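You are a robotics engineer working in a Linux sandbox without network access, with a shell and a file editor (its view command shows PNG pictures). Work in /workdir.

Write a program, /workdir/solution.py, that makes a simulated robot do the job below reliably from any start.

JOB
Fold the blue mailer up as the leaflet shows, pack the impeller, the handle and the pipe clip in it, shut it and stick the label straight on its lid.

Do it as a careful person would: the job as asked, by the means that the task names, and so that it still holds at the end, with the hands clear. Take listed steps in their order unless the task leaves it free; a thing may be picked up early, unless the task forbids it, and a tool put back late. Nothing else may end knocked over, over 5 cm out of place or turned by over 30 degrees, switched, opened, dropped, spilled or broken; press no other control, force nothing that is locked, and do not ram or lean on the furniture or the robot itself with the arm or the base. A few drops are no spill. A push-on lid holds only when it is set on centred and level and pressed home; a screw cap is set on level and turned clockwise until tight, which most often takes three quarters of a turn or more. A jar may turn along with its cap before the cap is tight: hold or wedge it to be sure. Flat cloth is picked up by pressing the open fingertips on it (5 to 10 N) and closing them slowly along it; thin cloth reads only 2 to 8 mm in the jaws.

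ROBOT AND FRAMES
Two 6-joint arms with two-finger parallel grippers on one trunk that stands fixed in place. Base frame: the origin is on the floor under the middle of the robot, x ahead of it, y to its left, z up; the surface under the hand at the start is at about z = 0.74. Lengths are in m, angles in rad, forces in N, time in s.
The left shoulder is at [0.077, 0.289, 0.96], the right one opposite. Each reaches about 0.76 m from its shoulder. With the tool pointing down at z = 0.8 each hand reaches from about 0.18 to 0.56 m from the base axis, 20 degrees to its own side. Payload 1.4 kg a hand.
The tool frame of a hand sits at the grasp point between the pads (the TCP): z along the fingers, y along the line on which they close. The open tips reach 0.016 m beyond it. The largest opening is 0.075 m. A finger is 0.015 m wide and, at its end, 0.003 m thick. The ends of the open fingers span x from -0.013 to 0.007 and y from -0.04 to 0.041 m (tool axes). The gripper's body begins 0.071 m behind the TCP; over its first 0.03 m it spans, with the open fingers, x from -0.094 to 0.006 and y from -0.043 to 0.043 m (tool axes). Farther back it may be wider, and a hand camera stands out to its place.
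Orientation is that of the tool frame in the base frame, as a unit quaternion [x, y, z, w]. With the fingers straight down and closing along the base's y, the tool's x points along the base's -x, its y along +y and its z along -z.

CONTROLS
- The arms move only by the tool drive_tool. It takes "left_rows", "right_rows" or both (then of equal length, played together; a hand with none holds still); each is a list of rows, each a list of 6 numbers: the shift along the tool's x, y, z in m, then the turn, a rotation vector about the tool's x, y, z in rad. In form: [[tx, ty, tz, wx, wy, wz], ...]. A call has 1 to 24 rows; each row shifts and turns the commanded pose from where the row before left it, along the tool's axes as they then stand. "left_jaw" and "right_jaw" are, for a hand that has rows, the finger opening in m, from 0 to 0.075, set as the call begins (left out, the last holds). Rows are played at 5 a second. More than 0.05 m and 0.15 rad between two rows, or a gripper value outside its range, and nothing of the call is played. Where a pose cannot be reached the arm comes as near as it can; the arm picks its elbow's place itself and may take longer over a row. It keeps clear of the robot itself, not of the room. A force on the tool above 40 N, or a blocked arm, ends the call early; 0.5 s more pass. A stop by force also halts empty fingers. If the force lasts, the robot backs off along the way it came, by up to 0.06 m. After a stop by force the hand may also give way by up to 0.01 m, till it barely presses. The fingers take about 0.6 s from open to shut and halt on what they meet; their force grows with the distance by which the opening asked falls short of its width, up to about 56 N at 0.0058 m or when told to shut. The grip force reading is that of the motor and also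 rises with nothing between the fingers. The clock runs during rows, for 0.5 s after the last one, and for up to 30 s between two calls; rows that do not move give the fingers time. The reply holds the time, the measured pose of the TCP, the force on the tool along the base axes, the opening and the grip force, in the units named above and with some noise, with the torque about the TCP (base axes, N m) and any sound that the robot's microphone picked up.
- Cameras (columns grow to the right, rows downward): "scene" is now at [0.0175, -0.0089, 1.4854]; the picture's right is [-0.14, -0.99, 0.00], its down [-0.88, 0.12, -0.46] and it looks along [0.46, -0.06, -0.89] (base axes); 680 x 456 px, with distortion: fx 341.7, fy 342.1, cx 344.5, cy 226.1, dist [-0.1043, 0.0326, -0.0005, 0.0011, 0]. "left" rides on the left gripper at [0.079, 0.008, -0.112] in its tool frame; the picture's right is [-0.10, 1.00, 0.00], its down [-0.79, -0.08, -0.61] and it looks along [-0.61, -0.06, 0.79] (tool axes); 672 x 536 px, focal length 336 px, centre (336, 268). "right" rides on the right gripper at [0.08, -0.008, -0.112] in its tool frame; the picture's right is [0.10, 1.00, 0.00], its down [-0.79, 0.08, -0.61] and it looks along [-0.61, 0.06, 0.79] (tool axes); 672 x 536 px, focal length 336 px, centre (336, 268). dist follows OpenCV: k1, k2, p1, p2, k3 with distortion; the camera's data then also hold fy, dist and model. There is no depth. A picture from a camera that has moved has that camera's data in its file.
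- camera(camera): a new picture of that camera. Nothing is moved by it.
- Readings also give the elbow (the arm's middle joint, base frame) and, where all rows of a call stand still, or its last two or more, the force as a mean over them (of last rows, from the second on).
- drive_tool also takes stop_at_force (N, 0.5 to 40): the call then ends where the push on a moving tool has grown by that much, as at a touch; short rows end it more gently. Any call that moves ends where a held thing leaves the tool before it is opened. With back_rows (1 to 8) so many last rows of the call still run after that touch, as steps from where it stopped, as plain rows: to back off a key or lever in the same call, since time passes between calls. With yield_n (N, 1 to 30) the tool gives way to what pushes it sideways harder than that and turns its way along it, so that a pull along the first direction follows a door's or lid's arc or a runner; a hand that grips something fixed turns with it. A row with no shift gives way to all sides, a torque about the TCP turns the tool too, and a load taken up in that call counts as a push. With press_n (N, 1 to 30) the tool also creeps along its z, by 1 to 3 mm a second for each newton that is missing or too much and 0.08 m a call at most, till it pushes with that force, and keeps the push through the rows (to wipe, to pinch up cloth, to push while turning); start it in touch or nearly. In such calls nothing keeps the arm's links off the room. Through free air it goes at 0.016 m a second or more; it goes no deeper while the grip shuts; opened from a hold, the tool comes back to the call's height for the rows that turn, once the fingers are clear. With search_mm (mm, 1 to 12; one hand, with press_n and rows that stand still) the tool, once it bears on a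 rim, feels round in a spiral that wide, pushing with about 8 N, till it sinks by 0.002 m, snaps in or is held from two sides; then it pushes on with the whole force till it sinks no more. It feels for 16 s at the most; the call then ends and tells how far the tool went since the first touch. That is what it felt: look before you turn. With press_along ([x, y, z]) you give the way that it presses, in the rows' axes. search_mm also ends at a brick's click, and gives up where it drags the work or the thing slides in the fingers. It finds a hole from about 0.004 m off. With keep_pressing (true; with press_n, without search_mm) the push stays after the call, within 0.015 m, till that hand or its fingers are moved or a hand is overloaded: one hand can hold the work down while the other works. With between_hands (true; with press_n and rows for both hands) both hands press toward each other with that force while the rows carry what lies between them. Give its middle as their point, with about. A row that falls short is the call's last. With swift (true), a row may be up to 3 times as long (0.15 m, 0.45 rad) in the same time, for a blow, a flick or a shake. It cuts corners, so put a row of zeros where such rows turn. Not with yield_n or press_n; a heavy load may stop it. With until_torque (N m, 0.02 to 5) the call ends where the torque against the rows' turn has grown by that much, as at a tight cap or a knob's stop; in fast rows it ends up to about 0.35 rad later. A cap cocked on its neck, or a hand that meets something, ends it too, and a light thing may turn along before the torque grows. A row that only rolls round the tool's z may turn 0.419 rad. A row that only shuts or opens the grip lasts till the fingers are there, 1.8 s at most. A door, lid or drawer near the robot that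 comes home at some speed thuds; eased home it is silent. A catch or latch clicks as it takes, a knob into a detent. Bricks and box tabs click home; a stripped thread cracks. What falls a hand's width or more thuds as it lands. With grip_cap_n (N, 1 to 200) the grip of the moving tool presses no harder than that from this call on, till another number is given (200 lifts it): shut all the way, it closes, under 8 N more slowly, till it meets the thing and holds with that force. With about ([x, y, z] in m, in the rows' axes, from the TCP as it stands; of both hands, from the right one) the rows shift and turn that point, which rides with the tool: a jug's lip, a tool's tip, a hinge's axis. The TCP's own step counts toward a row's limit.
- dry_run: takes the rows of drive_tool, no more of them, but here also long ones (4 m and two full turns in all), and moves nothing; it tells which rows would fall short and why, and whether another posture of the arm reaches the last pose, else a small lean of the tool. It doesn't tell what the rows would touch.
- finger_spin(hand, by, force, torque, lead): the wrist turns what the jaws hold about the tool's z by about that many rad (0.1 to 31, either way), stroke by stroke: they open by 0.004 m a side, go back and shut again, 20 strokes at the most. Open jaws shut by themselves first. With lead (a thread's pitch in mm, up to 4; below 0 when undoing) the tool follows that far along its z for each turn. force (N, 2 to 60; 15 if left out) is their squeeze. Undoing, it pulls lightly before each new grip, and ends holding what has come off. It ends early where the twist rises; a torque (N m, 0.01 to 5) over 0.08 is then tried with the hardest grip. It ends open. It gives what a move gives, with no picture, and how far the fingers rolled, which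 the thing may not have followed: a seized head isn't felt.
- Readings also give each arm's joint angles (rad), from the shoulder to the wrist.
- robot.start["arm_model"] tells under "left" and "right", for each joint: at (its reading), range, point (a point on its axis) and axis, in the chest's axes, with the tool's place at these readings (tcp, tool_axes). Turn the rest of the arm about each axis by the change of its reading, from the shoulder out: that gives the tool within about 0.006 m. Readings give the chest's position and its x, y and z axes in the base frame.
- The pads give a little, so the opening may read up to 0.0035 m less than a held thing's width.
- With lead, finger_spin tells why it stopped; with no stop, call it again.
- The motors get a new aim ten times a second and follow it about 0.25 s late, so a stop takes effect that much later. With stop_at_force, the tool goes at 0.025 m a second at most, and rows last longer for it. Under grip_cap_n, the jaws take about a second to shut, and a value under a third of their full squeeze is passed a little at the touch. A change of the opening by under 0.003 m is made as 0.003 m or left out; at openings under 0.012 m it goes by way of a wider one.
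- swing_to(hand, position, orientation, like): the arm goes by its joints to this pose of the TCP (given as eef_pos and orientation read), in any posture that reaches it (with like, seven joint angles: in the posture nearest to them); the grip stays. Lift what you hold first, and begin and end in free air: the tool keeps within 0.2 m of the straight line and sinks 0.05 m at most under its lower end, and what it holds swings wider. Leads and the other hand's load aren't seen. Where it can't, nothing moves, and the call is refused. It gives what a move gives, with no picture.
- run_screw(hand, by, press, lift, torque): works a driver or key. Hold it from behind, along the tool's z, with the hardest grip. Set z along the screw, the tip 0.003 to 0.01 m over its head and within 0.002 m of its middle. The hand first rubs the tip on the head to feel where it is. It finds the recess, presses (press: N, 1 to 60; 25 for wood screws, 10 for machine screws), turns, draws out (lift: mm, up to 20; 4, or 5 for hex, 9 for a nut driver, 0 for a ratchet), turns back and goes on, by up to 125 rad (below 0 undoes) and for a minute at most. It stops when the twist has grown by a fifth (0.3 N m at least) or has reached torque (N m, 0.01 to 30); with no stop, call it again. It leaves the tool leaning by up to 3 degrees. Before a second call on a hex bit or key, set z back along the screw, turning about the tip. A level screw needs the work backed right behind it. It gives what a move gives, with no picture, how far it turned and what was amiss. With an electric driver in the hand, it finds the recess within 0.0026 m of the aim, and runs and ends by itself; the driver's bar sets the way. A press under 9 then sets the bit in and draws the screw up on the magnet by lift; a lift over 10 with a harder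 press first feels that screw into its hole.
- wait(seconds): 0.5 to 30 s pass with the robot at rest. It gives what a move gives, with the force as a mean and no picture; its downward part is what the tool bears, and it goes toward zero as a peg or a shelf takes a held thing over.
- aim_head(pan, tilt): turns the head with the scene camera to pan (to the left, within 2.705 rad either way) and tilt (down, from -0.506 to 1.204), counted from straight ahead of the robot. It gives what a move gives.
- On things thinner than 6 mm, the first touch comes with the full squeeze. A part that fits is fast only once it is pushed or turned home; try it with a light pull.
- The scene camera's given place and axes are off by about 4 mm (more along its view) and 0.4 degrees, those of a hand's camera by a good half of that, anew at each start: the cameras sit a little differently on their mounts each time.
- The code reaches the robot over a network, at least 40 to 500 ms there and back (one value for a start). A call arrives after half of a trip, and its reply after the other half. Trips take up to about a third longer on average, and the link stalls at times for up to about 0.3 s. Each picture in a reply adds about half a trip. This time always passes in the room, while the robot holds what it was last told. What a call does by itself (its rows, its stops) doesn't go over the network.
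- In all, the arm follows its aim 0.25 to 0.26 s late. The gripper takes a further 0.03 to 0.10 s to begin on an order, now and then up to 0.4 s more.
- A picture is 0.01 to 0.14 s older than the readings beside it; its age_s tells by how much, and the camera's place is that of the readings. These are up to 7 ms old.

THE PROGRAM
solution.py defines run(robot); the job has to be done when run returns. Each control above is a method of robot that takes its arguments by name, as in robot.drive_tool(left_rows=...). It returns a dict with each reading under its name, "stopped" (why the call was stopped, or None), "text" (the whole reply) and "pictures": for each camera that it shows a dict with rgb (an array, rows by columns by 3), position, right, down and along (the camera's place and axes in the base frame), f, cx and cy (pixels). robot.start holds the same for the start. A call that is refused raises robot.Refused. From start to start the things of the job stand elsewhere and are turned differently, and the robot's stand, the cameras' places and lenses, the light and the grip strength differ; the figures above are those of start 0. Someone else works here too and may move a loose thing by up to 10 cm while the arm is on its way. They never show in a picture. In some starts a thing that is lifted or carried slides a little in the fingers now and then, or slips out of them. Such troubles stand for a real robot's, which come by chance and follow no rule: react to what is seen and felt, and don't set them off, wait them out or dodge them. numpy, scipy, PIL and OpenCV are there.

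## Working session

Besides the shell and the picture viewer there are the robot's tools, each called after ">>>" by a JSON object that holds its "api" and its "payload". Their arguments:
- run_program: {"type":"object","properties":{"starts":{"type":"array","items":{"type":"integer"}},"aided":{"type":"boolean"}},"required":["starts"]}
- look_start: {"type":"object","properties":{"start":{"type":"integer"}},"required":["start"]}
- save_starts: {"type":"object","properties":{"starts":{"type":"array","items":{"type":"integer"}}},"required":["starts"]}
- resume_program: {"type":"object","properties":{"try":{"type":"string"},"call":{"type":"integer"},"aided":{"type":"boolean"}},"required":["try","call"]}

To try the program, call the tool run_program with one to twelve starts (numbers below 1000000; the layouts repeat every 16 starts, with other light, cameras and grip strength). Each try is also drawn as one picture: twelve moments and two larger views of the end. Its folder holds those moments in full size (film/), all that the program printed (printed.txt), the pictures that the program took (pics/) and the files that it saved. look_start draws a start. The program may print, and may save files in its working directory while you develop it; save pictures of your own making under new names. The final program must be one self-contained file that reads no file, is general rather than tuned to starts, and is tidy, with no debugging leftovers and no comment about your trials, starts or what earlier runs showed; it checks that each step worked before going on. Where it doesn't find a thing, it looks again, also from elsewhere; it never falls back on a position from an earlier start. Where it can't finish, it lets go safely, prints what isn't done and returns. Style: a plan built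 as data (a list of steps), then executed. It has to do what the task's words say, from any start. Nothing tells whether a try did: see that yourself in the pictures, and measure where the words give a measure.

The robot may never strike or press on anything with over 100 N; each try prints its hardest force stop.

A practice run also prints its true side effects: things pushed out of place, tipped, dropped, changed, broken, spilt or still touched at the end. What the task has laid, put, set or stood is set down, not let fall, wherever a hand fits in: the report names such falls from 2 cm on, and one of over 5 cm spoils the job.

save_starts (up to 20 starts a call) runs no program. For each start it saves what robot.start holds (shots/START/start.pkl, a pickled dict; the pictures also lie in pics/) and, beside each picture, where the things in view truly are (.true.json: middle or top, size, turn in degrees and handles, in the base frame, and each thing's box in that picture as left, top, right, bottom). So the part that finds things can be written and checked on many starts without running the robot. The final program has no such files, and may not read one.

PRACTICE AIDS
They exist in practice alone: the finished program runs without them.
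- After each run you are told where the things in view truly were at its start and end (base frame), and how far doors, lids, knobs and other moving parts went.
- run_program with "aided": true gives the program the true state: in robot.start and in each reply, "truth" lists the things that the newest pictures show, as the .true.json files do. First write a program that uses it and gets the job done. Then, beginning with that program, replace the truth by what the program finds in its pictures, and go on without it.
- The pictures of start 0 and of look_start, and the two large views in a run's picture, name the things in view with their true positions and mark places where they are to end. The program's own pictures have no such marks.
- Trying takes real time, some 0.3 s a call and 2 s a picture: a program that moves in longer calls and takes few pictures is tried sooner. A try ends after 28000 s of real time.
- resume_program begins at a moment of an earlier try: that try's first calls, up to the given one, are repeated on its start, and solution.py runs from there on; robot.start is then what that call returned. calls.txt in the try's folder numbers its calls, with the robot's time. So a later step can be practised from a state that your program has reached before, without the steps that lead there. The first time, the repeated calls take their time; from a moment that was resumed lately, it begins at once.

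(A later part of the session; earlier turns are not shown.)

>>> {"api": "run_program", "payload": {"starts": [124,125,126,127,128,129,130,131,132,133,134,135], "aided": true}}

```text
start 124: the program ran to its end; ended at 1138 s after 598 calls; force stops 1, the hardest at 40 N; side effects: none; picture: runs/100_start124/film.png
truly, at the start (base frame, m): blue mailer middle [0.272, 0.047, 0.741], turned -117.0 degrees; impeller middle [0.475, 0.272, 0.748], turned 91.0 degrees; blue mailer inside top [0.276, 0.045, 0.743], turned -117.0 degrees; handle middle [0.223, 0.278, 0.748], turned -165.0 degrees; pipe clip middle [0.334, 0.328, 0.748], turned -176.0 degrees; label middle [0.42, -0.373, 0.815], turned -98.0 degrees; blue mailer right outer wall middle [0.217, -0.062, 0.741], turned to -0.0 degrees (shut 90.0, open 0.0); blue mailer left inner wall middle [0.361, 0.223, 0.741], turned to 0.0 degrees (shut 90.0, open 0.0); blue mailer right back ear middle [0.302, -0.091, 0.741], turned to 0.0 degrees (shut 90.0, open 0.0); blue mailer left wall top middle [0.344, 0.19, 0.741], turned to 0.0 degrees (shut 90.0, open 0.0); blue mailer right wall top middle [0.2, -0.096, 0.741], turned to 0.0 degrees (shut 90.0, open 0.0); blue mailer back wall middle [0.353, 0.006, 0.741], turned to -0.0 degrees (shut 90.0, open 0.0); blue mailer left outer wall middle [0.327, 0.157, 0.741], turned to -0.0 degrees (shut 90.0, open 0.0); blue mailer left front ear middle [0.242, 0.186, 0.741], turned to -0.0 degrees (shut 90.0, open 0.0); blue mailer right inner wall middle [0.184, -0.128, 0.741], turned to 0.0 degrees (shut 90.0, open 0.0); blue mailer front wall middle [0.192, 0.088, 0.741], turned to 0.0 degrees (shut 90.0, open 0.0)
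truly, at the end (base frame, m): blue mailer middle [0.394, 0.193, 0.741], turned -91.0 degrees; impeller middle [0.441, 0.404, 0.748], turned 10.0 degrees; blue mailer inside top [0.398, 0.193, 0.743], turned -91.0 degrees; handle middle [0.55, 0.407, 0.748], turned 98.0 degrees; pipe clip middle [0.341, 0.412, 0.748], turned -166.0 degrees; label middle [0.42, -0.373, 0.815], turned -98.0 degrees; blue mailer left lid wing middle [0.454, 0.295, 0.864], turned to 5.9 degrees (shut 90.0, open 0.0); blue mailer tuck flap middle [0.459, 0.193, 0.949], turned to 0.9 degrees (shut 90.0, open 0.0); blue mailer left wall top middle [0.395, 0.279, 0.81], turned to 85.1 degrees (shut 90.0, open 0.0); blue mailer left front ear middle [0.363, 0.279, 0.775], turned to 89.5 degrees (shut 90.0, open 0.0); blue mailer left outer wall middle [0.395, 0.282, 0.776], turned to 89.6 degrees (shut 90.0, open 0.0); blue mailer left inner wall middle [0.395, 0.275, 0.777], turned to 94.3 degrees (shut 90.0, open 0.0); blue mailer lid middle [0.456, 0.193, 0.864], turned to -1.1 degrees (shut 90.0, open 0.0); label feeder middle [0.457, -0.379, 0.777], turned -98.0 degrees; blue mailer front wall middle [0.337, 0.194, 0.775], turned to 87.9 degrees (shut 90.0, open 0.0); blue mailer back wall middle [0.452, 0.193, 0.776], turned to 88.3 degrees (shut 90.0, open 0.0)
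truly, parts that move: blue mailer right outer wall turns from 90 (shut) to 0 (open) degrees: -0 at the start, -0 to 90.4 on the way, 56.5 at the end; blue mailer left inner wall turns from 90 (shut) to 0 (open) degrees: 0 at the start, 0 to 110.8 on the way, 94.3 at the end; blue mailer right back ear turns from 90 (shut) to 0 (open) degrees: 0 at the start, -19.9 to 157.3 on the way, 90.3 at the end; blue mailer left wall top turns from 90 (shut) to 0 (open) degrees: 0 at the start, -0.1 to 94 on the way, 85.1 at the end; blue mailer right wall top turns from 90 (shut) to 0 (open) degrees: 0 at the start, 0 to 99.9 on the way, 58 at the end; blue mailer back wall turns from 90 (shut) to 0 (open) degrees: -0 at the start, -0 to 145 on the way, 88.3 at the end; blue mailer left outer wall turns from 90 (shut) to 0 (open) degrees: -0 at the start, -0 to 90.5 on the way, 89.6 at the end; blue mailer left front ear turns from 90 (shut) to 0 (open) degrees: -0 at the start, -0 to 145.7 on the way, 89.5 at the end
EXC 27 @469 the right inner wall doesn't go down ['wipe_wall']
EXC 27 @514 the right inner wall doesn't go down ['wipe_wall']
EXC 27 @551 the right inner wall doesn't go down ['wipe_wall']
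EXC 27 @590 the right inner wall doesn't go down ['wipe_wall']
END 27 598

start 125: the program ran to its end; ended at 1714 s after 939 calls; force stops 2, the hardest at 40 N; side effects: none; picture: runs/100_start125/film.png
truly, at the start (base frame, m): blue mailer middle [0.436, -0.102, 0.741], turned -61.0 degrees; impeller middle [0.325, 0.299, 0.748], turned 6.0 degrees; blue mailer inside top [0.44, -0.1, 0.743], turned -61.0 degrees; handle middle [0.377, 0.19, 0.748], turned 14.0 degrees; pipe clip middle [0.589, 0.167, 0.748], turned -139.0 degrees; label middle [0.536, -0.405, 0.815], turned -83.0 degrees; blue mailer front wall middle [0.357, -0.145, 0.741], turned to 0.0 degrees (shut 90.0, open 0.0); blue mailer left front ear middle [0.305, -0.049, 0.741], turned to -0.0 degrees (shut 90.0, open 0.0); blue mailer right front ear middle [0.412, -0.241, 0.741], turned to -0.0 degrees (shut 90.0, open 0.0); blue mailer left outer wall middle [0.377, 0.005, 0.741], turned to -0.0 degrees (shut 90.0, open 0.0); blue mailer left wall top middle [0.358, 0.038, 0.741], turned to 0.0 degrees (shut 90.0, open 0.0); blue mailer left inner wall middle [0.341, 0.07, 0.741], turned to 0.0 degrees (shut 90.0, open 0.0); blue mailer right outer wall middle [0.496, -0.209, 0.741], turned to -0.0 degrees (shut 90.0, open 0.0); blue mailer back wall middle [0.515, -0.058, 0.741], turned to -0.0 degrees (shut 90.0, open 0.0); blue mailer left back ear middle [0.461, 0.038, 0.741], turned to 0.0 degrees (shut 90.0, open 0.0); blue mailer right wall top middle [0.514, -0.241, 0.741], turned to 0.0 degrees (shut 90.0, open 0.0)
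truly, at the end (base frame, m): label middle [0.413, -0.006, 0.809], turned -61.0 degrees; label feeder middle [0.573, -0.4, 0.777], turned -83.0 degrees; blue mailer left wall top middle [0.361, 0.086, 0.81], turned to 87.1 degrees (shut 90.0, open 0.0); blue mailer left outer wall middle [0.359, 0.089, 0.776], turned to 89.6 degrees (shut 90.0, open 0.0); blue mailer left inner wall middle [0.363, 0.083, 0.776], turned to 92.3 degrees (shut 90.0, open 0.0); blue mailer left lid wing middle [0.367, 0.078, 0.782], turned to 94.0 degrees (shut 90.0, open 0.0)
truly, parts that move: blue mailer front wall turns from 90 (shut) to 0 (open) degrees: 0 at the start, 0 to 97.6 on the way, 89.4 at the end; blue mailer left front ear turns from 90 (shut) to 0 (open) degrees: -0 at the start, -0 to 140.9 on the way, 89.5 at the end; blue mailer right front ear turns from 90 (shut) to 0 (open) degrees: -0 at the start, -0 to 148.2 on the way, 89.5 at the end; blue mailer left outer wall turns from 90 (shut) to 0 (open) degrees: -0 at the start, -0 to 90.4 on the way, 89.6 at the end; blue mailer left wall top turns from 90 (shut) to 0 (open) degrees: 0 at the start, -0.1 to 91.8 on the way, 87.1 at the end; blue mailer left inner wall turns from 90 (shut) to 0 (open) degrees: 0 at the start, 0 to 112.3 on the way, 92.3 at the end; blue mailer right outer wall turns from 90 (shut) to 0 (open) degrees: -0 at the start, -0 to 90.4 on the way, 89.6 at the end; blue mailer back wall turns from 90 (shut) to 0 (open) degrees: -0 at the start, -0 to 141.8 on the way, 90.9 at the end
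EXC 53 @846 the label doesn't show on the lid ['press_label', 'inspect']
END 53 939

start 126: the program ran to its end; ended at 1936 s after 864 calls; force stops 0; side effects: none; picture: runs/100_start126/film.png
truly, at the start (base frame, m): blue mailer middle [0.254, -0.045, 0.741], turned -88.0 degrees; impeller middle [0.457, 0.253, 0.748], turned 74.0 degrees; blue mailer inside top [0.258, -0.045, 0.743], turned -88.0 degrees; handle middle [0.56, 0.296, 0.748], turned -159.0 degrees; pipe clip middle [0.363, 0.233, 0.748], turned -2.0 degrees; label middle [0.432, -0.377, 0.815], turned -82.0 degrees; blue mailer back wall middle [0.345, -0.042, 0.741], turned to -0.0 degrees (shut 90.0, open 0.0); blue mailer right back ear middle [0.346, -0.153, 0.741], turned to 0.0 degrees (shut 90.0, open 0.0); blue mailer right outer wall middle [0.258, -0.168, 0.741], turned to -0.0 degrees (shut 90.0, open 0.0); blue mailer lid middle [0.433, -0.04, 0.741], turned to -0.0 degrees (shut 90.0, open 0.0); blue mailer right lid wing middle [0.436, -0.142, 0.741], turned to 0.0 degrees (shut 90.0, open 0.0); blue mailer right wall top middle [0.259, -0.205, 0.741], turned to 0.0 degrees (shut 90.0, open 0.0); blue mailer left back ear middle [0.34, 0.068, 0.741], turned to 0.0 degrees (shut 90.0, open 0.0); blue mailer front wall middle [0.164, -0.048, 0.741], turned to -0.0 degrees (shut 90.0, open 0.0); blue mailer right front ear middle [0.168, -0.158, 0.741], turned to -0.0 degrees (shut 90.0, open 0.0); blue mailer left outer wall middle [0.25, 0.077, 0.741], turned to -0.0 degrees (shut 90.0, open 0.0)
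truly, at the end (base frame, m): label middle [0.38, 0.014, 0.809], turned -62.0 degrees; label feeder middle [0.469, -0.371, 0.777], turned -82.0 degrees; blue mailer left wall top middle [0.331, 0.103, 0.81], turned to 90.3 degrees (shut 90.0, open 0.0); blue mailer left outer wall middle [0.329, 0.106, 0.776], turned to 89.6 degrees (shut 90.0, open 0.0); blue mailer left lid wing middle [0.337, 0.095, 0.782], turned to 93.3 degrees (shut 90.0, open 0.0)
truly, parts that move: blue mailer back wall turns from 90 (shut) to 0 (open) degrees: -0 at the start, -0 to 145.6 on the way, 90.9 at the end; blue mailer right back ear turns from 90 (shut) to 0 (open) degrees: 0 at the start, -21.7 to 154.5 on the way, 90 at the end; blue mailer right outer wall turns from 90 (shut) to 0 (open) degrees: -0 at the start, -0 to 90.4 on the way, 89.6 at the end; blue mailer lid turns from 90 (shut) to 0 (open) degrees: -0 at the start, -0 to 91.5 on the way, 91.1 at the end; blue mailer right lid wing turns from 90 (shut) to 0 (open) degrees: 0 at the start, -1.7 to 157.2 on the way, 89.2 at the end; blue mailer right wall top turns from 90 (shut) to 0 (open) degrees: 0 at the start, -0.1 to 99.6 on the way, 91.5 at the end; blue mailer left back ear turns from 90 (shut) to 0 (open) degrees: 0 at the start, -21.7 to 140 on the way, 90 at the end; blue mailer front wall turns from 90 (shut) to 0 (open) degrees: -0 at the start, -0 to 96.6 on the way, 89.4 at the end
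END 53 864

start 127: the program ran to its end; ended at 2010 s after 1054 calls; force stops 0; side effects: none; picture: runs/100_start127/film.png
truly, at the start (base frame, m): blue mailer middle [0.582, -0.053, 0.741], turned 98.0 degrees; impeller middle [0.429, 0.315, 0.748], turned 42.0 degrees; blue mailer inside top [0.578, -0.053, 0.743], turned 98.0 degrees; handle middle [0.537, 0.282, 0.748], turned -20.0 degrees; pipe clip middle [0.353, 0.228, 0.748], turned -85.0 degrees; label middle [0.389, -0.295, 0.815], turned -82.0 degrees; blue mailer tuck flap middle [0.32, -0.091, 0.741], turned to -0.0 degrees (shut 90.0, open 0.0); blue mailer lid middle [0.404, -0.079, 0.741], turned to -0.0 degrees (shut 90.0, open 0.0); blue mailer left lid wing middle [0.419, -0.18, 0.741], turned to 0.0 degrees (shut 90.0, open 0.0); blue mailer right lid wing middle [0.389, 0.022, 0.741], turned to 0.0 degrees (shut 90.0, open 0.0); blue mailer right back ear middle [0.477, 0.043, 0.741], turned to 0.0 degrees (shut 90.0, open 0.0); label feeder middle [0.426, -0.289, 0.777], turned -82.0 degrees; blue mailer right inner wall middle [0.553, 0.142, 0.741], turned to 0.0 degrees (shut 90.0, open 0.0); blue mailer back wall middle [0.492, -0.066, 0.741], turned to -0.0 degrees (shut 90.0, open 0.0); blue mailer right wall top middle [0.558, 0.105, 0.741], turned to 0.0 degrees (shut 90.0, open 0.0); blue mailer left back ear middle [0.509, -0.175, 0.741], turned to 0.0 degrees (shut 90.0, open 0.0)
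truly, at the end (base frame, m): label middle [0.391, -0.007, 0.81], turned -64.0 degrees; label feeder middle [0.426, -0.29, 0.777], turned -82.0 degrees; blue mailer left wall top middle [0.341, 0.09, 0.81], turned to 88.4 degrees (shut 90.0, open 0.0); blue mailer left outer wall middle [0.34, 0.093, 0.776], turned to 89.6 degrees (shut 90.0, open 0.0); blue mailer left lid wing middle [0.346, 0.082, 0.783], turned to 91.9 degrees (shut 90.0, open 0.0)
truly, parts that move: blue mailer tuck flap turns from 90 (shut) to 0 (open) degrees: -0 at the start, -0 to 132.7 on the way, 88.9 at the end; blue mailer lid turns from 90 (shut) to 0 (open) degrees: -0 at the start, -5.1 to 91.5 on the way, 90.8 at the end; blue mailer left lid wing turns from 90 (shut) to 0 (open) degrees: 0 at the start, 0 to 154.9 on the way, 91.9 at the end; blue mailer right lid wing turns from 90 (shut) to 0 (open) degrees: 0 at the start, 0 to 161.2 on the way, 91.3 at the end; blue mailer right back ear turns from 90 (shut) to 0 (open) degrees: 0 at the start, -45.8 to 151.2 on the way, 90 at the end; blue mailer right inner wall turns from 90 (shut) to 0 (open) degrees: 0 at the start, 0 to 106.9 on the way, 88 at the end; blue mailer back wall turns from 90 (shut) to 0 (open) degrees: -0 at the start, -0 to 152.7 on the way, 90.9 at the end; blue mailer right wall top turns from 90 (shut) to 0 (open) degrees: 0 at the start, -0.1 to 99.7 on the way, 91.4 at the end
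EXC 49 @865 the lid doesn't stay shut ['shut_lid']
END 53 1054

start 128: the program ran to its end; ended at 1642 s after 881 calls; force stops 0; side effects: none; picture: runs/100_start128/film.png
truly, at the start (base frame, m): blue mailer middle [0.395, -0.12, 0.741], turned -68.0 degrees; impeller middle [0.401, 0.254, 0.748], turned -122.0 degrees; blue mailer inside top [0.399, -0.118, 0.743], turned -68.0 degrees; handle middle [0.273, 0.15, 0.748], turned -152.0 degrees; pipe clip middle [0.431, 0.106, 0.748], turned 1.0 degrees; label middle [0.517, -0.489, 0.815], turned -67.0 degrees; blue mailer left inner wall middle [0.321, 0.062, 0.741], turned to 0.0 degrees (shut 90.0, open 0.0); blue mailer right front ear middle [0.354, -0.256, 0.741], turned to -0.0 degrees (shut 90.0, open 0.0); blue mailer front wall middle [0.312, -0.154, 0.741], turned to 0.0 degrees (shut 90.0, open 0.0); blue mailer left wall top middle [0.335, 0.028, 0.741], turned to 0.0 degrees (shut 90.0, open 0.0); blue mailer left outer wall middle [0.349, -0.006, 0.741], turned to -0.0 degrees (shut 90.0, open 0.0); blue mailer right outer wall middle [0.441, -0.233, 0.741], turned to -0.0 degrees (shut 90.0, open 0.0); blue mailer right wall top middle [0.455, -0.268, 0.741], turned to 0.0 degrees (shut 90.0, open 0.0); blue mailer left back ear middle [0.436, 0.016, 0.741], turned to 0.0 degrees (shut 90.0, open 0.0); blue mailer left front ear middle [0.271, -0.052, 0.741], turned to -0.0 degrees (shut 90.0, open 0.0); blue mailer right inner wall middle [0.469, -0.302, 0.741], turned to 0.0 degrees (shut 90.0, open 0.0)
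truly, at the end (base frame, m): label middle [0.385, 0.011, 0.811], turned -64.0 degrees; label feeder middle [0.551, -0.474, 0.777], turned -67.0 degrees; blue mailer left wall top middle [0.341, 0.103, 0.809], turned to 90.7 degrees (shut 90.0, open 0.0); blue mailer left outer wall middle [0.339, 0.106, 0.776], turned to 89.6 degrees (shut 90.0, open 0.0); blue mailer left lid wing middle [0.345, 0.096, 0.784], turned to 91.6 degrees (shut 90.0, open 0.0)
truly, parts that move: blue mailer left inner wall turns from 90 (shut) to 0 (open) degrees: 0 at the start, 0 to 110.7 on the way, 88.7 at the end; blue mailer right front ear turns from 90 (shut) to 0 (open) degrees: -0 at the start, -0 to 145.7 on the way, 89.5 at the end; blue mailer front wall turns from 90 (shut) to 0 (open) degrees: 0 at the start, 0 to 96.1 on the way, 89.4 at the end; blue mailer left wall top turns from 90 (shut) to 0 (open) degrees: 0 at the start, -0.1 to 97.1 on the way, 90.7 at the end; blue mailer left outer wall turns from 90 (shut) to 0 (open) degrees: -0 at the start, -0 to 90.6 on the way, 89.6 at the end; blue mailer right outer wall turns from 90 (shut) to 0 (open) degrees: -0 at the start, -0 to 90.4 on the way, 89.6 at the end; blue mailer right wall top turns from 90 (shut) to 0 (open) degrees: 0 at the start, -0.1 to 99.8 on the way, 91 at the end; blue mailer left back ear turns from 90 (shut) to 0 (open) degrees: 0 at the start, -31.4 to 156.7 on the way, 89.6 at the end
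END 53 881

start 129: the program ran to its end; ended at 997 s after 406 calls; force stops 0; side effects: none; picture: runs/100_start129/film.png
truly, at the start (base frame, m): blue mailer middle [0.305, -0.021, 0.741], turned -112.0 degrees; impeller middle [0.258, 0.278, 0.748], turned -168.0 degrees; blue mailer inside top [0.309, -0.023, 0.743], turned -112.0 degrees; handle middle [0.361, 0.253, 0.748], turned 154.0 degrees; pipe clip middle [0.545, 0.149, 0.748], turned -111.0 degrees; label middle [0.518, -0.318, 0.815], turned -99.0 degrees; blue mailer right outer wall middle [0.259, -0.135, 0.741], turned to -0.0 degrees (shut 90.0, open 0.0); blue mailer right back ear middle [0.346, -0.157, 0.741], turned to 0.0 degrees (shut 90.0, open 0.0); blue mailer right wall top middle [0.245, -0.169, 0.741], turned to 0.0 degrees (shut 90.0, open 0.0); blue mailer back wall middle [0.389, -0.056, 0.741], turned to -0.0 degrees (shut 90.0, open 0.0); blue mailer right inner wall middle [0.231, -0.203, 0.741], turned to 0.0 degrees (shut 90.0, open 0.0); blue mailer right front ear middle [0.181, -0.089, 0.741], turned to -0.0 degrees (shut 90.0, open 0.0); blue mailer right lid wing middle [0.432, -0.184, 0.741], turned to 0.0 degrees (shut 90.0, open 0.0); blue mailer front wall middle [0.222, 0.013, 0.741], turned to 0.0 degrees (shut 90.0, open 0.0); blue mailer lid middle [0.471, -0.09, 0.741], turned to -0.0 degrees (shut 90.0, open 0.0); blue mailer left back ear middle [0.43, 0.047, 0.741], turned to 0.0 degrees (shut 90.0, open 0.0)
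truly, at the end (base frame, m): blue mailer middle [0.412, 0.071, 0.742], turned -89.0 degrees; impeller middle [0.442, 0.407, 0.748], turned 21.0 degrees; blue mailer inside top [0.416, 0.071, 0.743], turned -89.0 degrees; handle middle [0.351, 0.41, 0.748], turned 99.0 degrees; pipe clip middle [0.541, 0.413, 0.748], turned -170.0 degrees; label middle [0.518, -0.318, 0.815], turned -99.0 degrees; blue mailer left inner wall middle [0.41, 0.267, 0.742], turned to 0.0 degrees (shut 90.0, open 0.0); label feeder middle [0.555, -0.324, 0.777], turned -99.0 degrees; blue mailer left front ear middle [0.355, 0.157, 0.783], turned to 86.4 degrees (shut 90.0, open 0.0); blue mailer left wall top middle [0.411, 0.23, 0.742], turned to 0.1 degrees (shut 90.0, open 0.0); blue mailer left outer wall middle [0.411, 0.193, 0.742], turned to 0.4 degrees (shut 90.0, open 0.0); blue mailer left back ear middle [0.482, 0.17, 0.778], turned to 58.4 degrees (shut 90.0, open 0.0); blue mailer right inner wall middle [0.415, -0.126, 0.742], turned to 0.0 degrees (shut 90.0, open 0.0)
truly, parts that move: blue mailer right outer wall turns from 90 (shut) to 0 (open) degrees: -0 at the start, -0 to 1.9 on the way, 0.1 at the end; blue mailer right back ear turns from 90 (shut) to 0 (open) degrees: 0 at the start, -19.1 to 0.1 on the way, -3.8 at the end; blue mailer right wall top turns from 90 (shut) to 0 (open) degrees: 0 at the start, -0.1 to 0.4 on the way, -0 at the end; blue mailer back wall turns from 90 (shut) to 0 (open) degrees: -0 at the start, -0 to 144.7 on the way, 36.1 at the end; blue mailer right inner wall turns from 90 (shut) to 0 (open) degrees: 0 at the start, 0 to 0.1 on the way, 0 at the end; blue mailer right front ear turns from 90 (shut) to 0 (open) degrees: -0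 at the start, -0 to 1.8 on the way, 1 at the end; blue mailer right lid wing turns from 90 (shut) to 0 (open) degrees: 0 at the start, 0 to 0.1 on the way, 0.1 at the end; blue mailer front wall turns from 90 (shut) to 0 (open) degrees: 0 at the start, 0 to 97.8 on the way, 53 at the end
EXC 17 @332 a pose is out of reach ['right_back', 'behind_lid', 'move']
EXC 13 @375 the fingers have missed the front wall ['hold_front']
EXC 13 @399 the fingers have missed the front wall ['hold_front']
END 13 405

start 130: the program ran to its end; ended at 1680 s after 872 calls; force stops 0; side effects: none; picture: runs/100_start130/film.png
truly, at the start (base frame, m): blue mailer middle [0.491, -0.005, 0.741], turned -152.0 degrees; impeller middle [0.389, 0.212, 0.748], turned 159.0 degrees; blue mailer inside top [0.493, -0.008, 0.743], turned -152.0 degrees; handle middle [0.272, 0.103, 0.748], turned 155.0 degrees; pipe clip middle [0.468, 0.338, 0.748], turned -101.0 degrees; label middle [0.272, -0.371, 0.815], turned -97.0 degrees; blue mailer right inner wall middle [0.318, -0.097, 0.741], turned to 0.0 degrees (shut 90.0, open 0.0); blue mailer right wall top middle [0.35, -0.08, 0.741], turned to 0.0 degrees (shut 90.0, open 0.0); blue mailer right front ear middle [0.352, 0.022, 0.741], turned to -0.0 degrees (shut 90.0, open 0.0); blue mailer right outer wall middle [0.383, -0.062, 0.741], turned to -0.0 degrees (shut 90.0, open 0.0); blue mailer front wall middle [0.449, 0.075, 0.741], turned to 0.0 degrees (shut 90.0, open 0.0); blue mailer right back ear middle [0.436, -0.135, 0.741], turned to 0.0 degrees (shut 90.0, open 0.0); blue mailer left front ear middle [0.547, 0.126, 0.741], turned to -0.0 degrees (shut 90.0, open 0.0); label feeder middle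 [0.309, -0.376, 0.777], turned -97.0 degrees; blue mailer right lid wing middle [0.486, -0.211, 0.741], turned to 0.0 degrees (shut 90.0, open 0.0); blue mailer back wall middle [0.534, -0.085, 0.741], turned to -0.0 degrees (shut 90.0, open 0.0)
truly, at the end (base frame, m): label middle [0.39, 0.002, 0.81], turned -63.0 degrees; label feeder middle [0.31, -0.376, 0.777], turned -97.0 degrees; blue mailer left wall top middle [0.332, 0.092, 0.81], turned to 89.7 degrees (shut 90.0, open 0.0); blue mailer left outer wall middle [0.33, 0.095, 0.776], turned to 89.6 degrees (shut 90.0, open 0.0); blue mailer left lid wing middle [0.337, 0.085, 0.782], turned to 91.7 degrees (shut 90.0, open 0.0)
truly, parts that move: blue mailer right inner wall turns from 90 (shut) to 0 (open) degrees: 0 at the start, 0 to 106.4 on the way, 89.3 at the end; blue mailer right wall top turns from 90 (shut) to 0 (open) degrees: 0 at the start, -0.1 to 99.7 on the way, 90.1 at the end; blue mailer right front ear turns from 90 (shut) to 0 (open) degrees: -0 at the start, -0 to 144.7 on the way, 89.5 at the end; blue mailer right outer wall turns from 90 (shut) to 0 (open) degrees: -0 at the start, -0 to 90.4 on the way, 89.6 at the end; blue mailer front wall turns from 90 (shut) to 0 (open) degrees: 0 at the start, 0 to 97.8 on the way, 89.4 at the end; blue mailer right back ear turns from 90 (shut) to 0 (open) degrees: 0 at the start, -23.4 to 156.1 on the way, 90 at the end; blue mailer left front ear turns from 90 (shut) to 0 (open) degrees: -0 at the start, -0 to 145.9 on the way, 89.5 at the end; blue mailer right lid wing turns from 90 (shut) to 0 (open) degrees: 0 at the start, 0 to 157.3 on the way, 92.7 at the end
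END 53 872

start 131: the program ran to its end; ended at 1436 s after 711 calls; force stops 0; side effects: wp clip was dropped, not set down; pipe clip was let fall 5 cm into its place; picture: runs/100_start131/film.png
truly, at the start (base frame, m): blue mailer middle [0.396, -0.175, 0.741], turned -97.0 degrees; impeller middle [0.326, 0.134, 0.748], turned 138.0 degrees; blue mailer inside top [0.4, -0.176, 0.743], turned -97.0 degrees; handle middle [0.576, 0.087, 0.748], turned 37.0 degrees; pipe clip middle [0.463, 0.238, 0.748], turned 154.0 degrees; label middle [0.588, -0.528, 0.815], turned -54.0 degrees; blue mailer right front ear middle [0.293, -0.273, 0.741], turned to -0.0 degrees (shut 90.0, open 0.0); blue mailer front wall middle [0.306, -0.164, 0.741], turned to 0.0 degrees (shut 90.0, open 0.0); blue mailer right outer wall middle [0.38, -0.297, 0.741], turned to -0.0 degrees (shut 90.0, open 0.0); blue mailer right wall top middle [0.375, -0.334, 0.741], turned to 0.0 degrees (shut 90.0, open 0.0); blue mailer right inner wall middle [0.371, -0.371, 0.741], turned to 0.0 degrees (shut 90.0, open 0.0); blue mailer right back ear middle [0.47, -0.296, 0.741], turned to 0.0 degrees (shut 90.0, open 0.0); blue mailer left front ear middle [0.321, -0.055, 0.741], turned to -0.0 degrees (shut 90.0, open 0.0); blue mailer back wall middle [0.485, -0.187, 0.741], turned to -0.0 degrees (shut 90.0, open 0.0); blue mailer left inner wall middle [0.42, 0.02, 0.741], turned to 0.0 degrees (shut 90.0, open 0.0); blue mailer left wall top middle [0.416, -0.017, 0.741], turned to 0.0 degrees (shut 90.0, open 0.0)
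truly, at the end (base frame, m): blue mailer middle [0.436, 0.068, 0.741], turned -90.0 degrees; impeller middle [0.425, 0.038, 0.751], turned 24.0 degrees; blue mailer inside top [0.44, 0.068, 0.743], turned -90.0 degrees; handle middle [0.466, 0.069, 0.751], turned -91.0 degrees; pipe clip middle [0.421, 0.328, 0.76], turned 102.0 degrees; label middle [0.588, -0.528, 0.815], turned -54.0 degrees; blue mailer left lid wing middle [0.493, 0.17, 0.864], turned to 6.5 degrees (shut 90.0, open 0.0); blue mailer left wall top middle [0.437, 0.153, 0.809], turned to 91.3 degrees (shut 90.0, open 0.0); blue mailer left front ear middle [0.405, 0.153, 0.774], turned to 89.5 degrees (shut 90.0, open 0.0); blue mailer left outer wall middle [0.437, 0.157, 0.776], turned to 89.6 degrees (shut 90.0, open 0.0); blue mailer tuck flap middle [0.499, 0.068, 0.95], turned to 0.2 degrees (shut 90.0, open 0.0); blue mailer left inner wall middle [0.437, 0.15, 0.776], turned to 88.1 degrees (shut 90.0, open 0.0); label feeder middle [0.618, -0.506, 0.777], turned -54.0 degrees
truly, parts that move: blue mailer right front ear turns from 90 (shut) to 0 (open) degrees: -0 at the start, -0 to 144.9 on the way, 89.5 at the end; blue mailer front wall turns from 90 (shut) to 0 (open) degrees: 0 at the start, 0 to 89.3 on the way, 89.3 at the end; blue mailer right outer wall turns from 90 (shut) to 0 (open) degrees: -0 at the start, -0 to 90.4 on the way, 89.6 at the end; blue mailer right wall top turns from 90 (shut) to 0 (open) degrees: 0 at the start, -0.1 to 99.7 on the way, 92.1 at the end; blue mailer right inner wall turns from 90 (shut) to 0 (open) degrees: 0 at the start, 0 to 107 on the way, 87.3 at the end; blue mailer right back ear turns from 90 (shut) to 0 (open) degrees: 0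 at the start, -27.8 to 156.5 on the way, 89.5 at the end; blue mailer left front ear turns from 90 (shut) to 0 (open) degrees: -0 at the start, -0 to 146.7 on the way, 89.5 at the end; blue mailer back wall turns from 90 (shut) to 0 (open) degrees: -0 at the start, -0 to 147.9 on the way, 89.3 at the end
EXC 37 @623 the move was cut short: stopped in row 8 (left hand): the held thing left the tool; the commanded pose is now  ['pack', 'move', 'play']
EXC 37 @657 the pipe clip is nowhere to be seen ['pack', 'find_part']
EXC 37 @674 the pipe clip isn't where it was ['pack', 'shelve', 'pick_up']
EXC 37 @706 the left hand can't reach the pipe clip ['pack', 'shelve']
END 37 711

start 132: the program ran to its end; ended at 1405 s after 737 calls; force stops 5, the hardest at 40 N; side effects: none; picture: runs/100_start132/film.png
truly, at the start (base frame, m): blue mailer middle [0.387, -0.105, 0.741], turned -117.0 degrees; impeller middle [0.372, 0.144, 0.748], turned -23.0 degrees; blue mailer inside top [0.39, -0.107, 0.743], turned -117.0 degrees; handle middle [0.475, 0.181, 0.748], turned 29.0 degrees; pipe clip middle [0.334, 0.232, 0.748], turned 53.0 degrees; label middle [0.343, -0.389, 0.815], turned -93.0 degrees; blue mailer front wall middle [0.306, -0.064, 0.741], turned to 0.0 degrees (shut 90.0, open 0.0); blue mailer right front ear middle [0.257, -0.163, 0.741], turned to -0.0 degrees (shut 90.0, open 0.0); blue mailer left front ear middle [0.357, 0.033, 0.741], turned to -0.0 degrees (shut 90.0, open 0.0); blue mailer right outer wall middle [0.331, -0.214, 0.741], turned to -0.0 degrees (shut 90.0, open 0.0); blue mailer right wall top middle [0.314, -0.248, 0.741], turned to 0.0 degrees (shut 90.0, open 0.0); blue mailer left wall top middle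 [0.459, 0.037, 0.741], turned to 0.0 degrees (shut 90.0, open 0.0); blue mailer left outer wall middle [0.442, 0.004, 0.741], turned to -0.0 degrees (shut 90.0, open 0.0); blue mailer left inner wall middle [0.476, 0.07, 0.741], turned to 0.0 degrees (shut 90.0, open 0.0); blue mailer right inner wall middle [0.298, -0.281, 0.741], turned to 0.0 degrees (shut 90.0, open 0.0); blue mailer back wall middle [0.468, -0.146, 0.741], turned to -0.0 degrees (shut 90.0, open 0.0)
truly, at the end (base frame, m): blue mailer middle [0.432, 0.067, 0.742], turned -88.0 degrees; impeller middle [0.443, 0.407, 0.748], turned -104.0 degrees; blue mailer inside top [0.436, 0.067, 0.743], turned -88.0 degrees; handle middle [0.349, 0.409, 0.748], turned 99.0 degrees; pipe clip middle [0.542, 0.411, 0.748], turned 119.0 degrees; label middle [0.343, -0.389, 0.815], turned -93.0 degrees; label feeder middle [0.381, -0.391, 0.777], turned -93.0 degrees; blue mailer left lid wing middle [0.482, 0.17, 0.863], turned to 18.4 degrees (shut 90.0, open 0.0); blue mailer left wall top middle [0.429, 0.152, 0.811], turned to 71.7 degrees (shut 90.0, open 0.0); blue mailer left outer wall middle [0.429, 0.156, 0.776], turned to 89.8 degrees (shut 90.0, open 0.0); blue mailer tuck flap middle [0.485, 0.069, 0.949], turned to 1.1 degrees (shut 90.0, open 0.0); blue mailer left inner wall middle [0.429, 0.149, 0.778], turned to 107.4 degrees (shut 90.0, open 0.0)
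truly, parts that move: blue mailer front wall turns from 90 (shut) to 0 (open) degrees: 0 at the start, 0 to 98.7 on the way, 82.2 at the end; blue mailer right front ear turns from 90 (shut) to 0 (open) degrees: -0 at the start, -0 to 1.5 on the way, 1 at the end; blue mailer left front ear turns from 90 (shut) to 0 (open) degrees: -0 at the start, -0 to 144 on the way, 89.7 at the end; blue mailer right outer wall turns from 90 (shut) to 0 (open) degrees: -0 at the start, -0 to 2.7 on the way, -0 at the end; blue mailer right wall top turns from 90 (shut) to 0 (open) degrees: 0 at the start, -0.1 to 8.8 on the way, 0.5 at the end; blue mailer left wall top turns from 90 (shut) to 0 (open) degrees: 0 at the start, -0.1 to 77.2 on the way, 71.7 at the end; blue mailer left outer wall turns from 90 (shut) to 0 (open) degrees: -0 at the start, -0 to 91.4 on the way, 89.8 at the end; blue mailer left inner wall turns from 90 (shut) to 0 (open) degrees: 0 at the start, 0 to 122.3 on the way, 107.4 at the end
EXC 19 @398 the left inner wall doesn't go down ['wipe_wall']
EXC 20 @513 the tabs of the left wall didn't click ['lock_wall']
EXC 20 @621 the tabs of the left wall didn't click ['lock_wall']
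EXC 20 @728 the tabs of the left wall didn't click ['lock_wall']
END 20 737

start 133: the program ran to its end; ended at 1375 s after 664 calls; force stops 3, the hardest at 40 N; side effects: none; picture: runs/100_start133/film.png
truly, at the start (base frame, m): blue mailer middle [0.327, -0.083, 0.741], turned -104.0 degrees; impeller middle [0.507, 0.085, 0.748], turned 26.0 degrees; blue mailer inside top [0.331, -0.084, 0.743], turned -104.0 degrees; handle middle [0.43, 0.287, 0.748], turned 113.0 degrees; pipe clip middle [0.514, 0.286, 0.748], turned 140.0 degrees; label middle [0.462, -0.372, 0.815], turned -58.0 degrees; blue mailer right back ear middle [0.386, -0.212, 0.741], turned to 0.0 degrees (shut 90.0, open 0.0); blue mailer right outer wall middle [0.297, -0.202, 0.741], turned to -0.0 degrees (shut 90.0, open 0.0); blue mailer right wall top middle [0.288, -0.238, 0.741], turned to 0.0 degrees (shut 90.0, open 0.0); blue mailer back wall middle [0.415, -0.105, 0.741], turned to -0.0 degrees (shut 90.0, open 0.0); blue mailer right inner wall middle [0.279, -0.274, 0.741], turned to 0.0 degrees (shut 90.0, open 0.0); blue mailer right lid wing middle [0.476, -0.226, 0.741], turned to 0.0 degrees (shut 90.0, open 0.0); blue mailer right front ear middle [0.213, -0.168, 0.741], turned to -0.0 degrees (shut 90.0, open 0.0); blue mailer lid middle [0.501, -0.127, 0.741], turned to -0.0 degrees (shut 90.0, open 0.0); blue mailer front wall middle [0.239, -0.061, 0.741], turned to 0.0 degrees (shut 90.0, open 0.0); label feeder middle [0.494, -0.352, 0.777], turned -58.0 degrees
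truly, at the end (base frame, m): blue mailer middle [0.453, 0.069, 0.741], turned -90.0 degrees; impeller middle [0.443, 0.409, 0.748], turned -57.0 degrees; blue mailer inside top [0.457, 0.069, 0.743], turned -90.0 degrees; handle middle [0.352, 0.409, 0.748], turned 95.0 degrees; pipe clip middle [0.537, 0.409, 0.748], turned 116.0 degrees; label middle [0.462, -0.372, 0.815], turned -58.0 degrees; label feeder middle [0.494, -0.352, 0.777], turned -58.0 degrees; blue mailer left wall top middle [0.454, 0.201, 0.797], turned to 36.6 degrees (shut 90.0, open 0.0); blue mailer left inner wall middle [0.453, 0.17, 0.812], turned to 73.0 degrees (shut 90.0, open 0.0); blue mailer left front ear middle [0.399, 0.156, 0.783], turned to 85.3 degrees (shut 90.0, open 0.0); blue mailer left lid wing middle [0.546, 0.171, 0.859], turned to -1.4 degrees (shut 90.0, open 0.0); blue mailer left outer wall middle [0.453, 0.179, 0.768], turned to 50.0 degrees (shut 90.0, open 0.0); blue mailer left back ear middle [0.496, 0.161, 0.78], turned to 73.2 degrees (shut 90.0, open 0.0)
truly, parts that move: blue mailer right back ear turns from 90 (shut) to 0 (open) degrees: 0 at the start, -27.8 to 0 on the way, -10 at the end; blue mailer right outer wall turns from 90 (shut) to 0 (open) degrees: -0 at the start, -0 to 2.6 on the way, 0 at the end; blue mailer right wall top turns from 90 (shut) to 0 (open) degrees: 0 at the start, -0.1 to 8.1 on the way, 0.7 at the end; blue mailer back wall turns from 90 (shut) to 0 (open) degrees: -0 at the start, -0 to 148.1 on the way, 73.2 at the end; blue mailer right inner wall turns from 90 (shut) to 0 (open) degrees: 0 at the start, 0 to 1.2 on the way, 0.8 at the end; blue mailer right lid wing turns from 90 (shut) to 0 (open) degrees: 0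 at the start, 0 to 0.1 on the way, 0.1 at the end; blue mailer right front ear turns from 90 (shut) to 0 (open) degrees: -0 at the start, -0 to 1.5 on the way, 1 at the end; blue mailer lid turns from 90 (shut) to 0 (open) degrees: -0 at the start, -1 to 11.7 on the way, 0.4 at the end
EXC 19 @366 the left inner wall doesn't go down ['wipe_wall']
EXC 20 @474 the tabs of the left wall didn't click ['lock_wall']
EXC 19 @563 the left inner wall doesn't go down ['wipe_wall']
EXC 19 @655 the left inner wall doesn't go down ['wipe_wall']
END 19 664

start 134: the program ran to its end; ended at 1773 s after 819 calls; force stops 0; side effects: none; picture: runs/100_start134/film.png
truly, at the start (base frame, m): blue mailer middle [0.298, -0.04, 0.741], turned -103.0 degrees; impeller middle [0.482, 0.077, 0.748], turned -128.0 degrees; blue mailer inside top [0.302, -0.041, 0.743], turned -103.0 degrees; handle middle [0.444, 0.295, 0.748], turned 140.0 degrees; pipe clip middle [0.552, 0.167, 0.748], turned 65.0 degrees; label middle [0.382, -0.415, 0.815], turned -125.0 degrees; blue mailer right outer wall middle [0.27, -0.16, 0.741], turned to -0.0 degrees (shut 90.0, open 0.0); blue mailer right wall top middle [0.262, -0.196, 0.741], turned to 0.0 degrees (shut 90.0, open 0.0); blue mailer right back ear middle [0.36, -0.167, 0.741], turned to 0.0 degrees (shut 90.0, open 0.0); blue mailer right inner wall middle [0.254, -0.232, 0.741], turned to 0.0 degrees (shut 90.0, open 0.0); blue mailer right front ear middle [0.186, -0.128, 0.741], turned to -0.0 degrees (shut 90.0, open 0.0); blue mailer back wall middle [0.386, -0.061, 0.741], turned to -0.0 degrees (shut 90.0, open 0.0); blue mailer front wall middle [0.21, -0.02, 0.741], turned to 0.0 degrees (shut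 90.0, open 0.0); blue mailer right lid wing middle [0.45, -0.18, 0.741], turned to 0.0 degrees (shut 90.0, open 0.0); blue mailer lid middle [0.473, -0.08, 0.741], turned to -0.0 degrees (shut 90.0, open 0.0); blue mailer left back ear middle [0.409, 0.047, 0.741], turned to 0.0 degrees (shut 90.0, open 0.0)
truly, at the end (base frame, m): label middle [0.386, 0.003, 0.809], turned -62.0 degrees; label feeder middle [0.413, -0.437, 0.777], turned -125.0 degrees; blue mailer left wall top middle [0.34, 0.094, 0.809], turned to 92.2 degrees (shut 90.0, open 0.0); blue mailer left outer wall middle [0.338, 0.097, 0.776], turned to 89.6 degrees (shut 90.0, open 0.0); blue mailer left lid wing middle [0.344, 0.087, 0.783], turned to 89.5 degrees (shut 90.0, open 0.0)
truly, parts that move: blue mailer right outer wall turns from 90 (shut) to 0 (open) degrees: -0 at the start, -0 to 90.4 on the way, 89.6 at the end; blue mailer right wall top turns from 90 (shut) to 0 (open) degrees: 0 at the start, -0.1 to 99.5 on the way, 90 at the end; blue mailer right back ear turns from 90 (shut) to 0 (open) degrees: 0 at the start, -22.6 to 155.3 on the way, 90 at the end; blue mailer right inner wall turns from 90 (shut) to 0 (open) degrees: 0 at the start, 0 to 107.3 on the way, 89.4 at the end; blue mailer right front ear turns from 90 (shut) to 0 (open) degrees: -0 at the start, -0 to 152.7 on the way, 89.5 at the end; blue mailer back wall turns from 90 (shut) to 0 (open) degrees: -0 at the start, -0 to 146.1 on the way, 90.9 at the end; blue mailer front wall turns from 90 (shut) to 0 (open) degrees: 0 at the start, 0 to 98.7 on the way, 89.4 at the end; blue mailer right lid wing turns from 90 (shut) to 0 (open) degrees: 0 at the start, 0 to 152.4 on the way, 90.4 at the end
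END 53 819

start 135: the program ran to its end; ended at 1590 s after 799 calls; force stops 1, the hardest at 40 N; side effects: none; picture: runs/100_start135/film.png
truly, at the start (base frame, m): blue mailer middle [0.322, -0.021, 0.741], turned -147.0 degrees; impeller middle [0.215, 0.322, 0.748], turned -173.0 degrees; blue mailer inside top [0.324, -0.025, 0.743], turned -147.0 degrees; handle middle [0.4, 0.29, 0.748], turned 112.0 degrees; pipe clip middle [0.52, 0.246, 0.748], turned 114.0 degrees; label middle [0.475, -0.358, 0.815], turned -67.0 degrees; blue mailer left front ear middle [0.366, 0.113, 0.741], turned to -0.0 degrees (shut 90.0, open 0.0); blue mailer front wall middle [0.273, 0.054, 0.741], turned to 0.0 degrees (shut 90.0, open 0.0); blue mailer right outer wall middle [0.219, -0.088, 0.741], turned to -0.0 degrees (shut 90.0, open 0.0); blue mailer left outer wall middle [0.425, 0.045, 0.741], turned to -0.0 degrees (shut 90.0, open 0.0); blue mailer left wall top middle [0.456, 0.065, 0.741], turned to 0.0 degrees (shut 90.0, open 0.0); blue mailer right wall top middle [0.187, -0.108, 0.741], turned to -0.0 degrees (shut 90.0, open 0.0); blue mailer right back ear middle [0.277, -0.156, 0.741], turned to 0.0 degrees (shut 90.0, open 0.0); blue mailer left inner wall middle [0.487, 0.085, 0.741], turned to 0.0 degrees (shut 90.0, open 0.0); blue mailer right front ear middle [0.181, -0.006, 0.741], turned to -0.0 degrees (shut 90.0, open 0.0); blue mailer right inner wall middle [0.156, -0.128, 0.741], turned to 0.0 degrees (shut 90.0, open 0.0)
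truly, at the end (base frame, m): blue mailer middle [0.46, 0.072, 0.741], turned -82.0 degrees; impeller middle [0.436, 0.409, 0.748], turned 76.0 degrees; blue mailer inside top [0.464, 0.072, 0.743], turned -82.0 degrees; handle middle [0.345, 0.41, 0.748], turned 104.0 degrees; pipe clip middle [0.554, 0.419, 0.748], turned 127.0 degrees; label middle [0.475, -0.358, 0.815], turned -67.0 degrees; label feeder middle [0.51, -0.344, 0.777], turned -67.0 degrees; blue mailer left wall top middle [0.443, 0.201, 0.798], turned to 39.5 degrees (shut 90.0, open 0.0); blue mailer left lid wing middle [0.509, 0.181, 0.864], turned to 5.9 degrees (shut 90.0, open 0.0); blue mailer left inner wall middle [0.447, 0.17, 0.813], turned to 69.5 degrees (shut 90.0, open 0.0); blue mailer left front ear middle [0.395, 0.151, 0.783], turned to 84.6 degrees (shut 90.0, open 0.0); blue mailer left outer wall middle [0.445, 0.18, 0.768], turned to 51.3 degrees (shut 90.0, open 0.0); blue mailer tuck flap middle [0.531, 0.081, 0.949], turned to 0.7 degrees (shut 90.0, open 0.0)
truly, parts that move: blue mailer left front ear turns from 90 (shut) to 0 (open) degrees: -0 at the start, -0 to 142.7 on the way, 84.6 at the end; blue mailer front wall turns from 90 (shut) to 0 (open) degrees: 0 at the start, 0 to 97.9 on the way, 55.9 at the end; blue mailer right outer wall turns from 90 (shut) to 0 (open) degrees: -0 at the start, -0 to 2.6 on the way, 0.1 at the end; blue mailer left outer wall turns from 90 (shut) to 0 (open) degrees: -0 at the start, -3.5 to 91.5 on the way, 51.3 at the end; blue mailer left wall top turns from 90 (shut) to 0 (open) degrees: 0 at the start, -0.1 to 71.1 on the way, 39.5 at the end; blue mailer right wall top turns from 90 (shut) to 0 (open) degrees: -0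 at the start, -0.1 to 8.3 on the way, 0.7 at the end; blue mailer right back ear turns from 90 (shut) to 0 (open) degrees: 0 at the start, -33.7 to 0.1 on the way, -12.5 at the end; blue mailer left inner wall turns from 90 (shut) to 0 (open) degrees: 0 at the start, 0 to 116.1 on the way, 69.5 at the end
EXC 20 @485 the tabs of the left wall didn't click ['lock_wall']
EXC 20 @594 the tabs of the left wall didn't click ['lock_wall']
EXC 20 @705 the tabs of the left wall didn't click ['lock_wall']
EXC 20 @790 the tabs of the left wall didn't click ['lock_wall']
END 20 799
```

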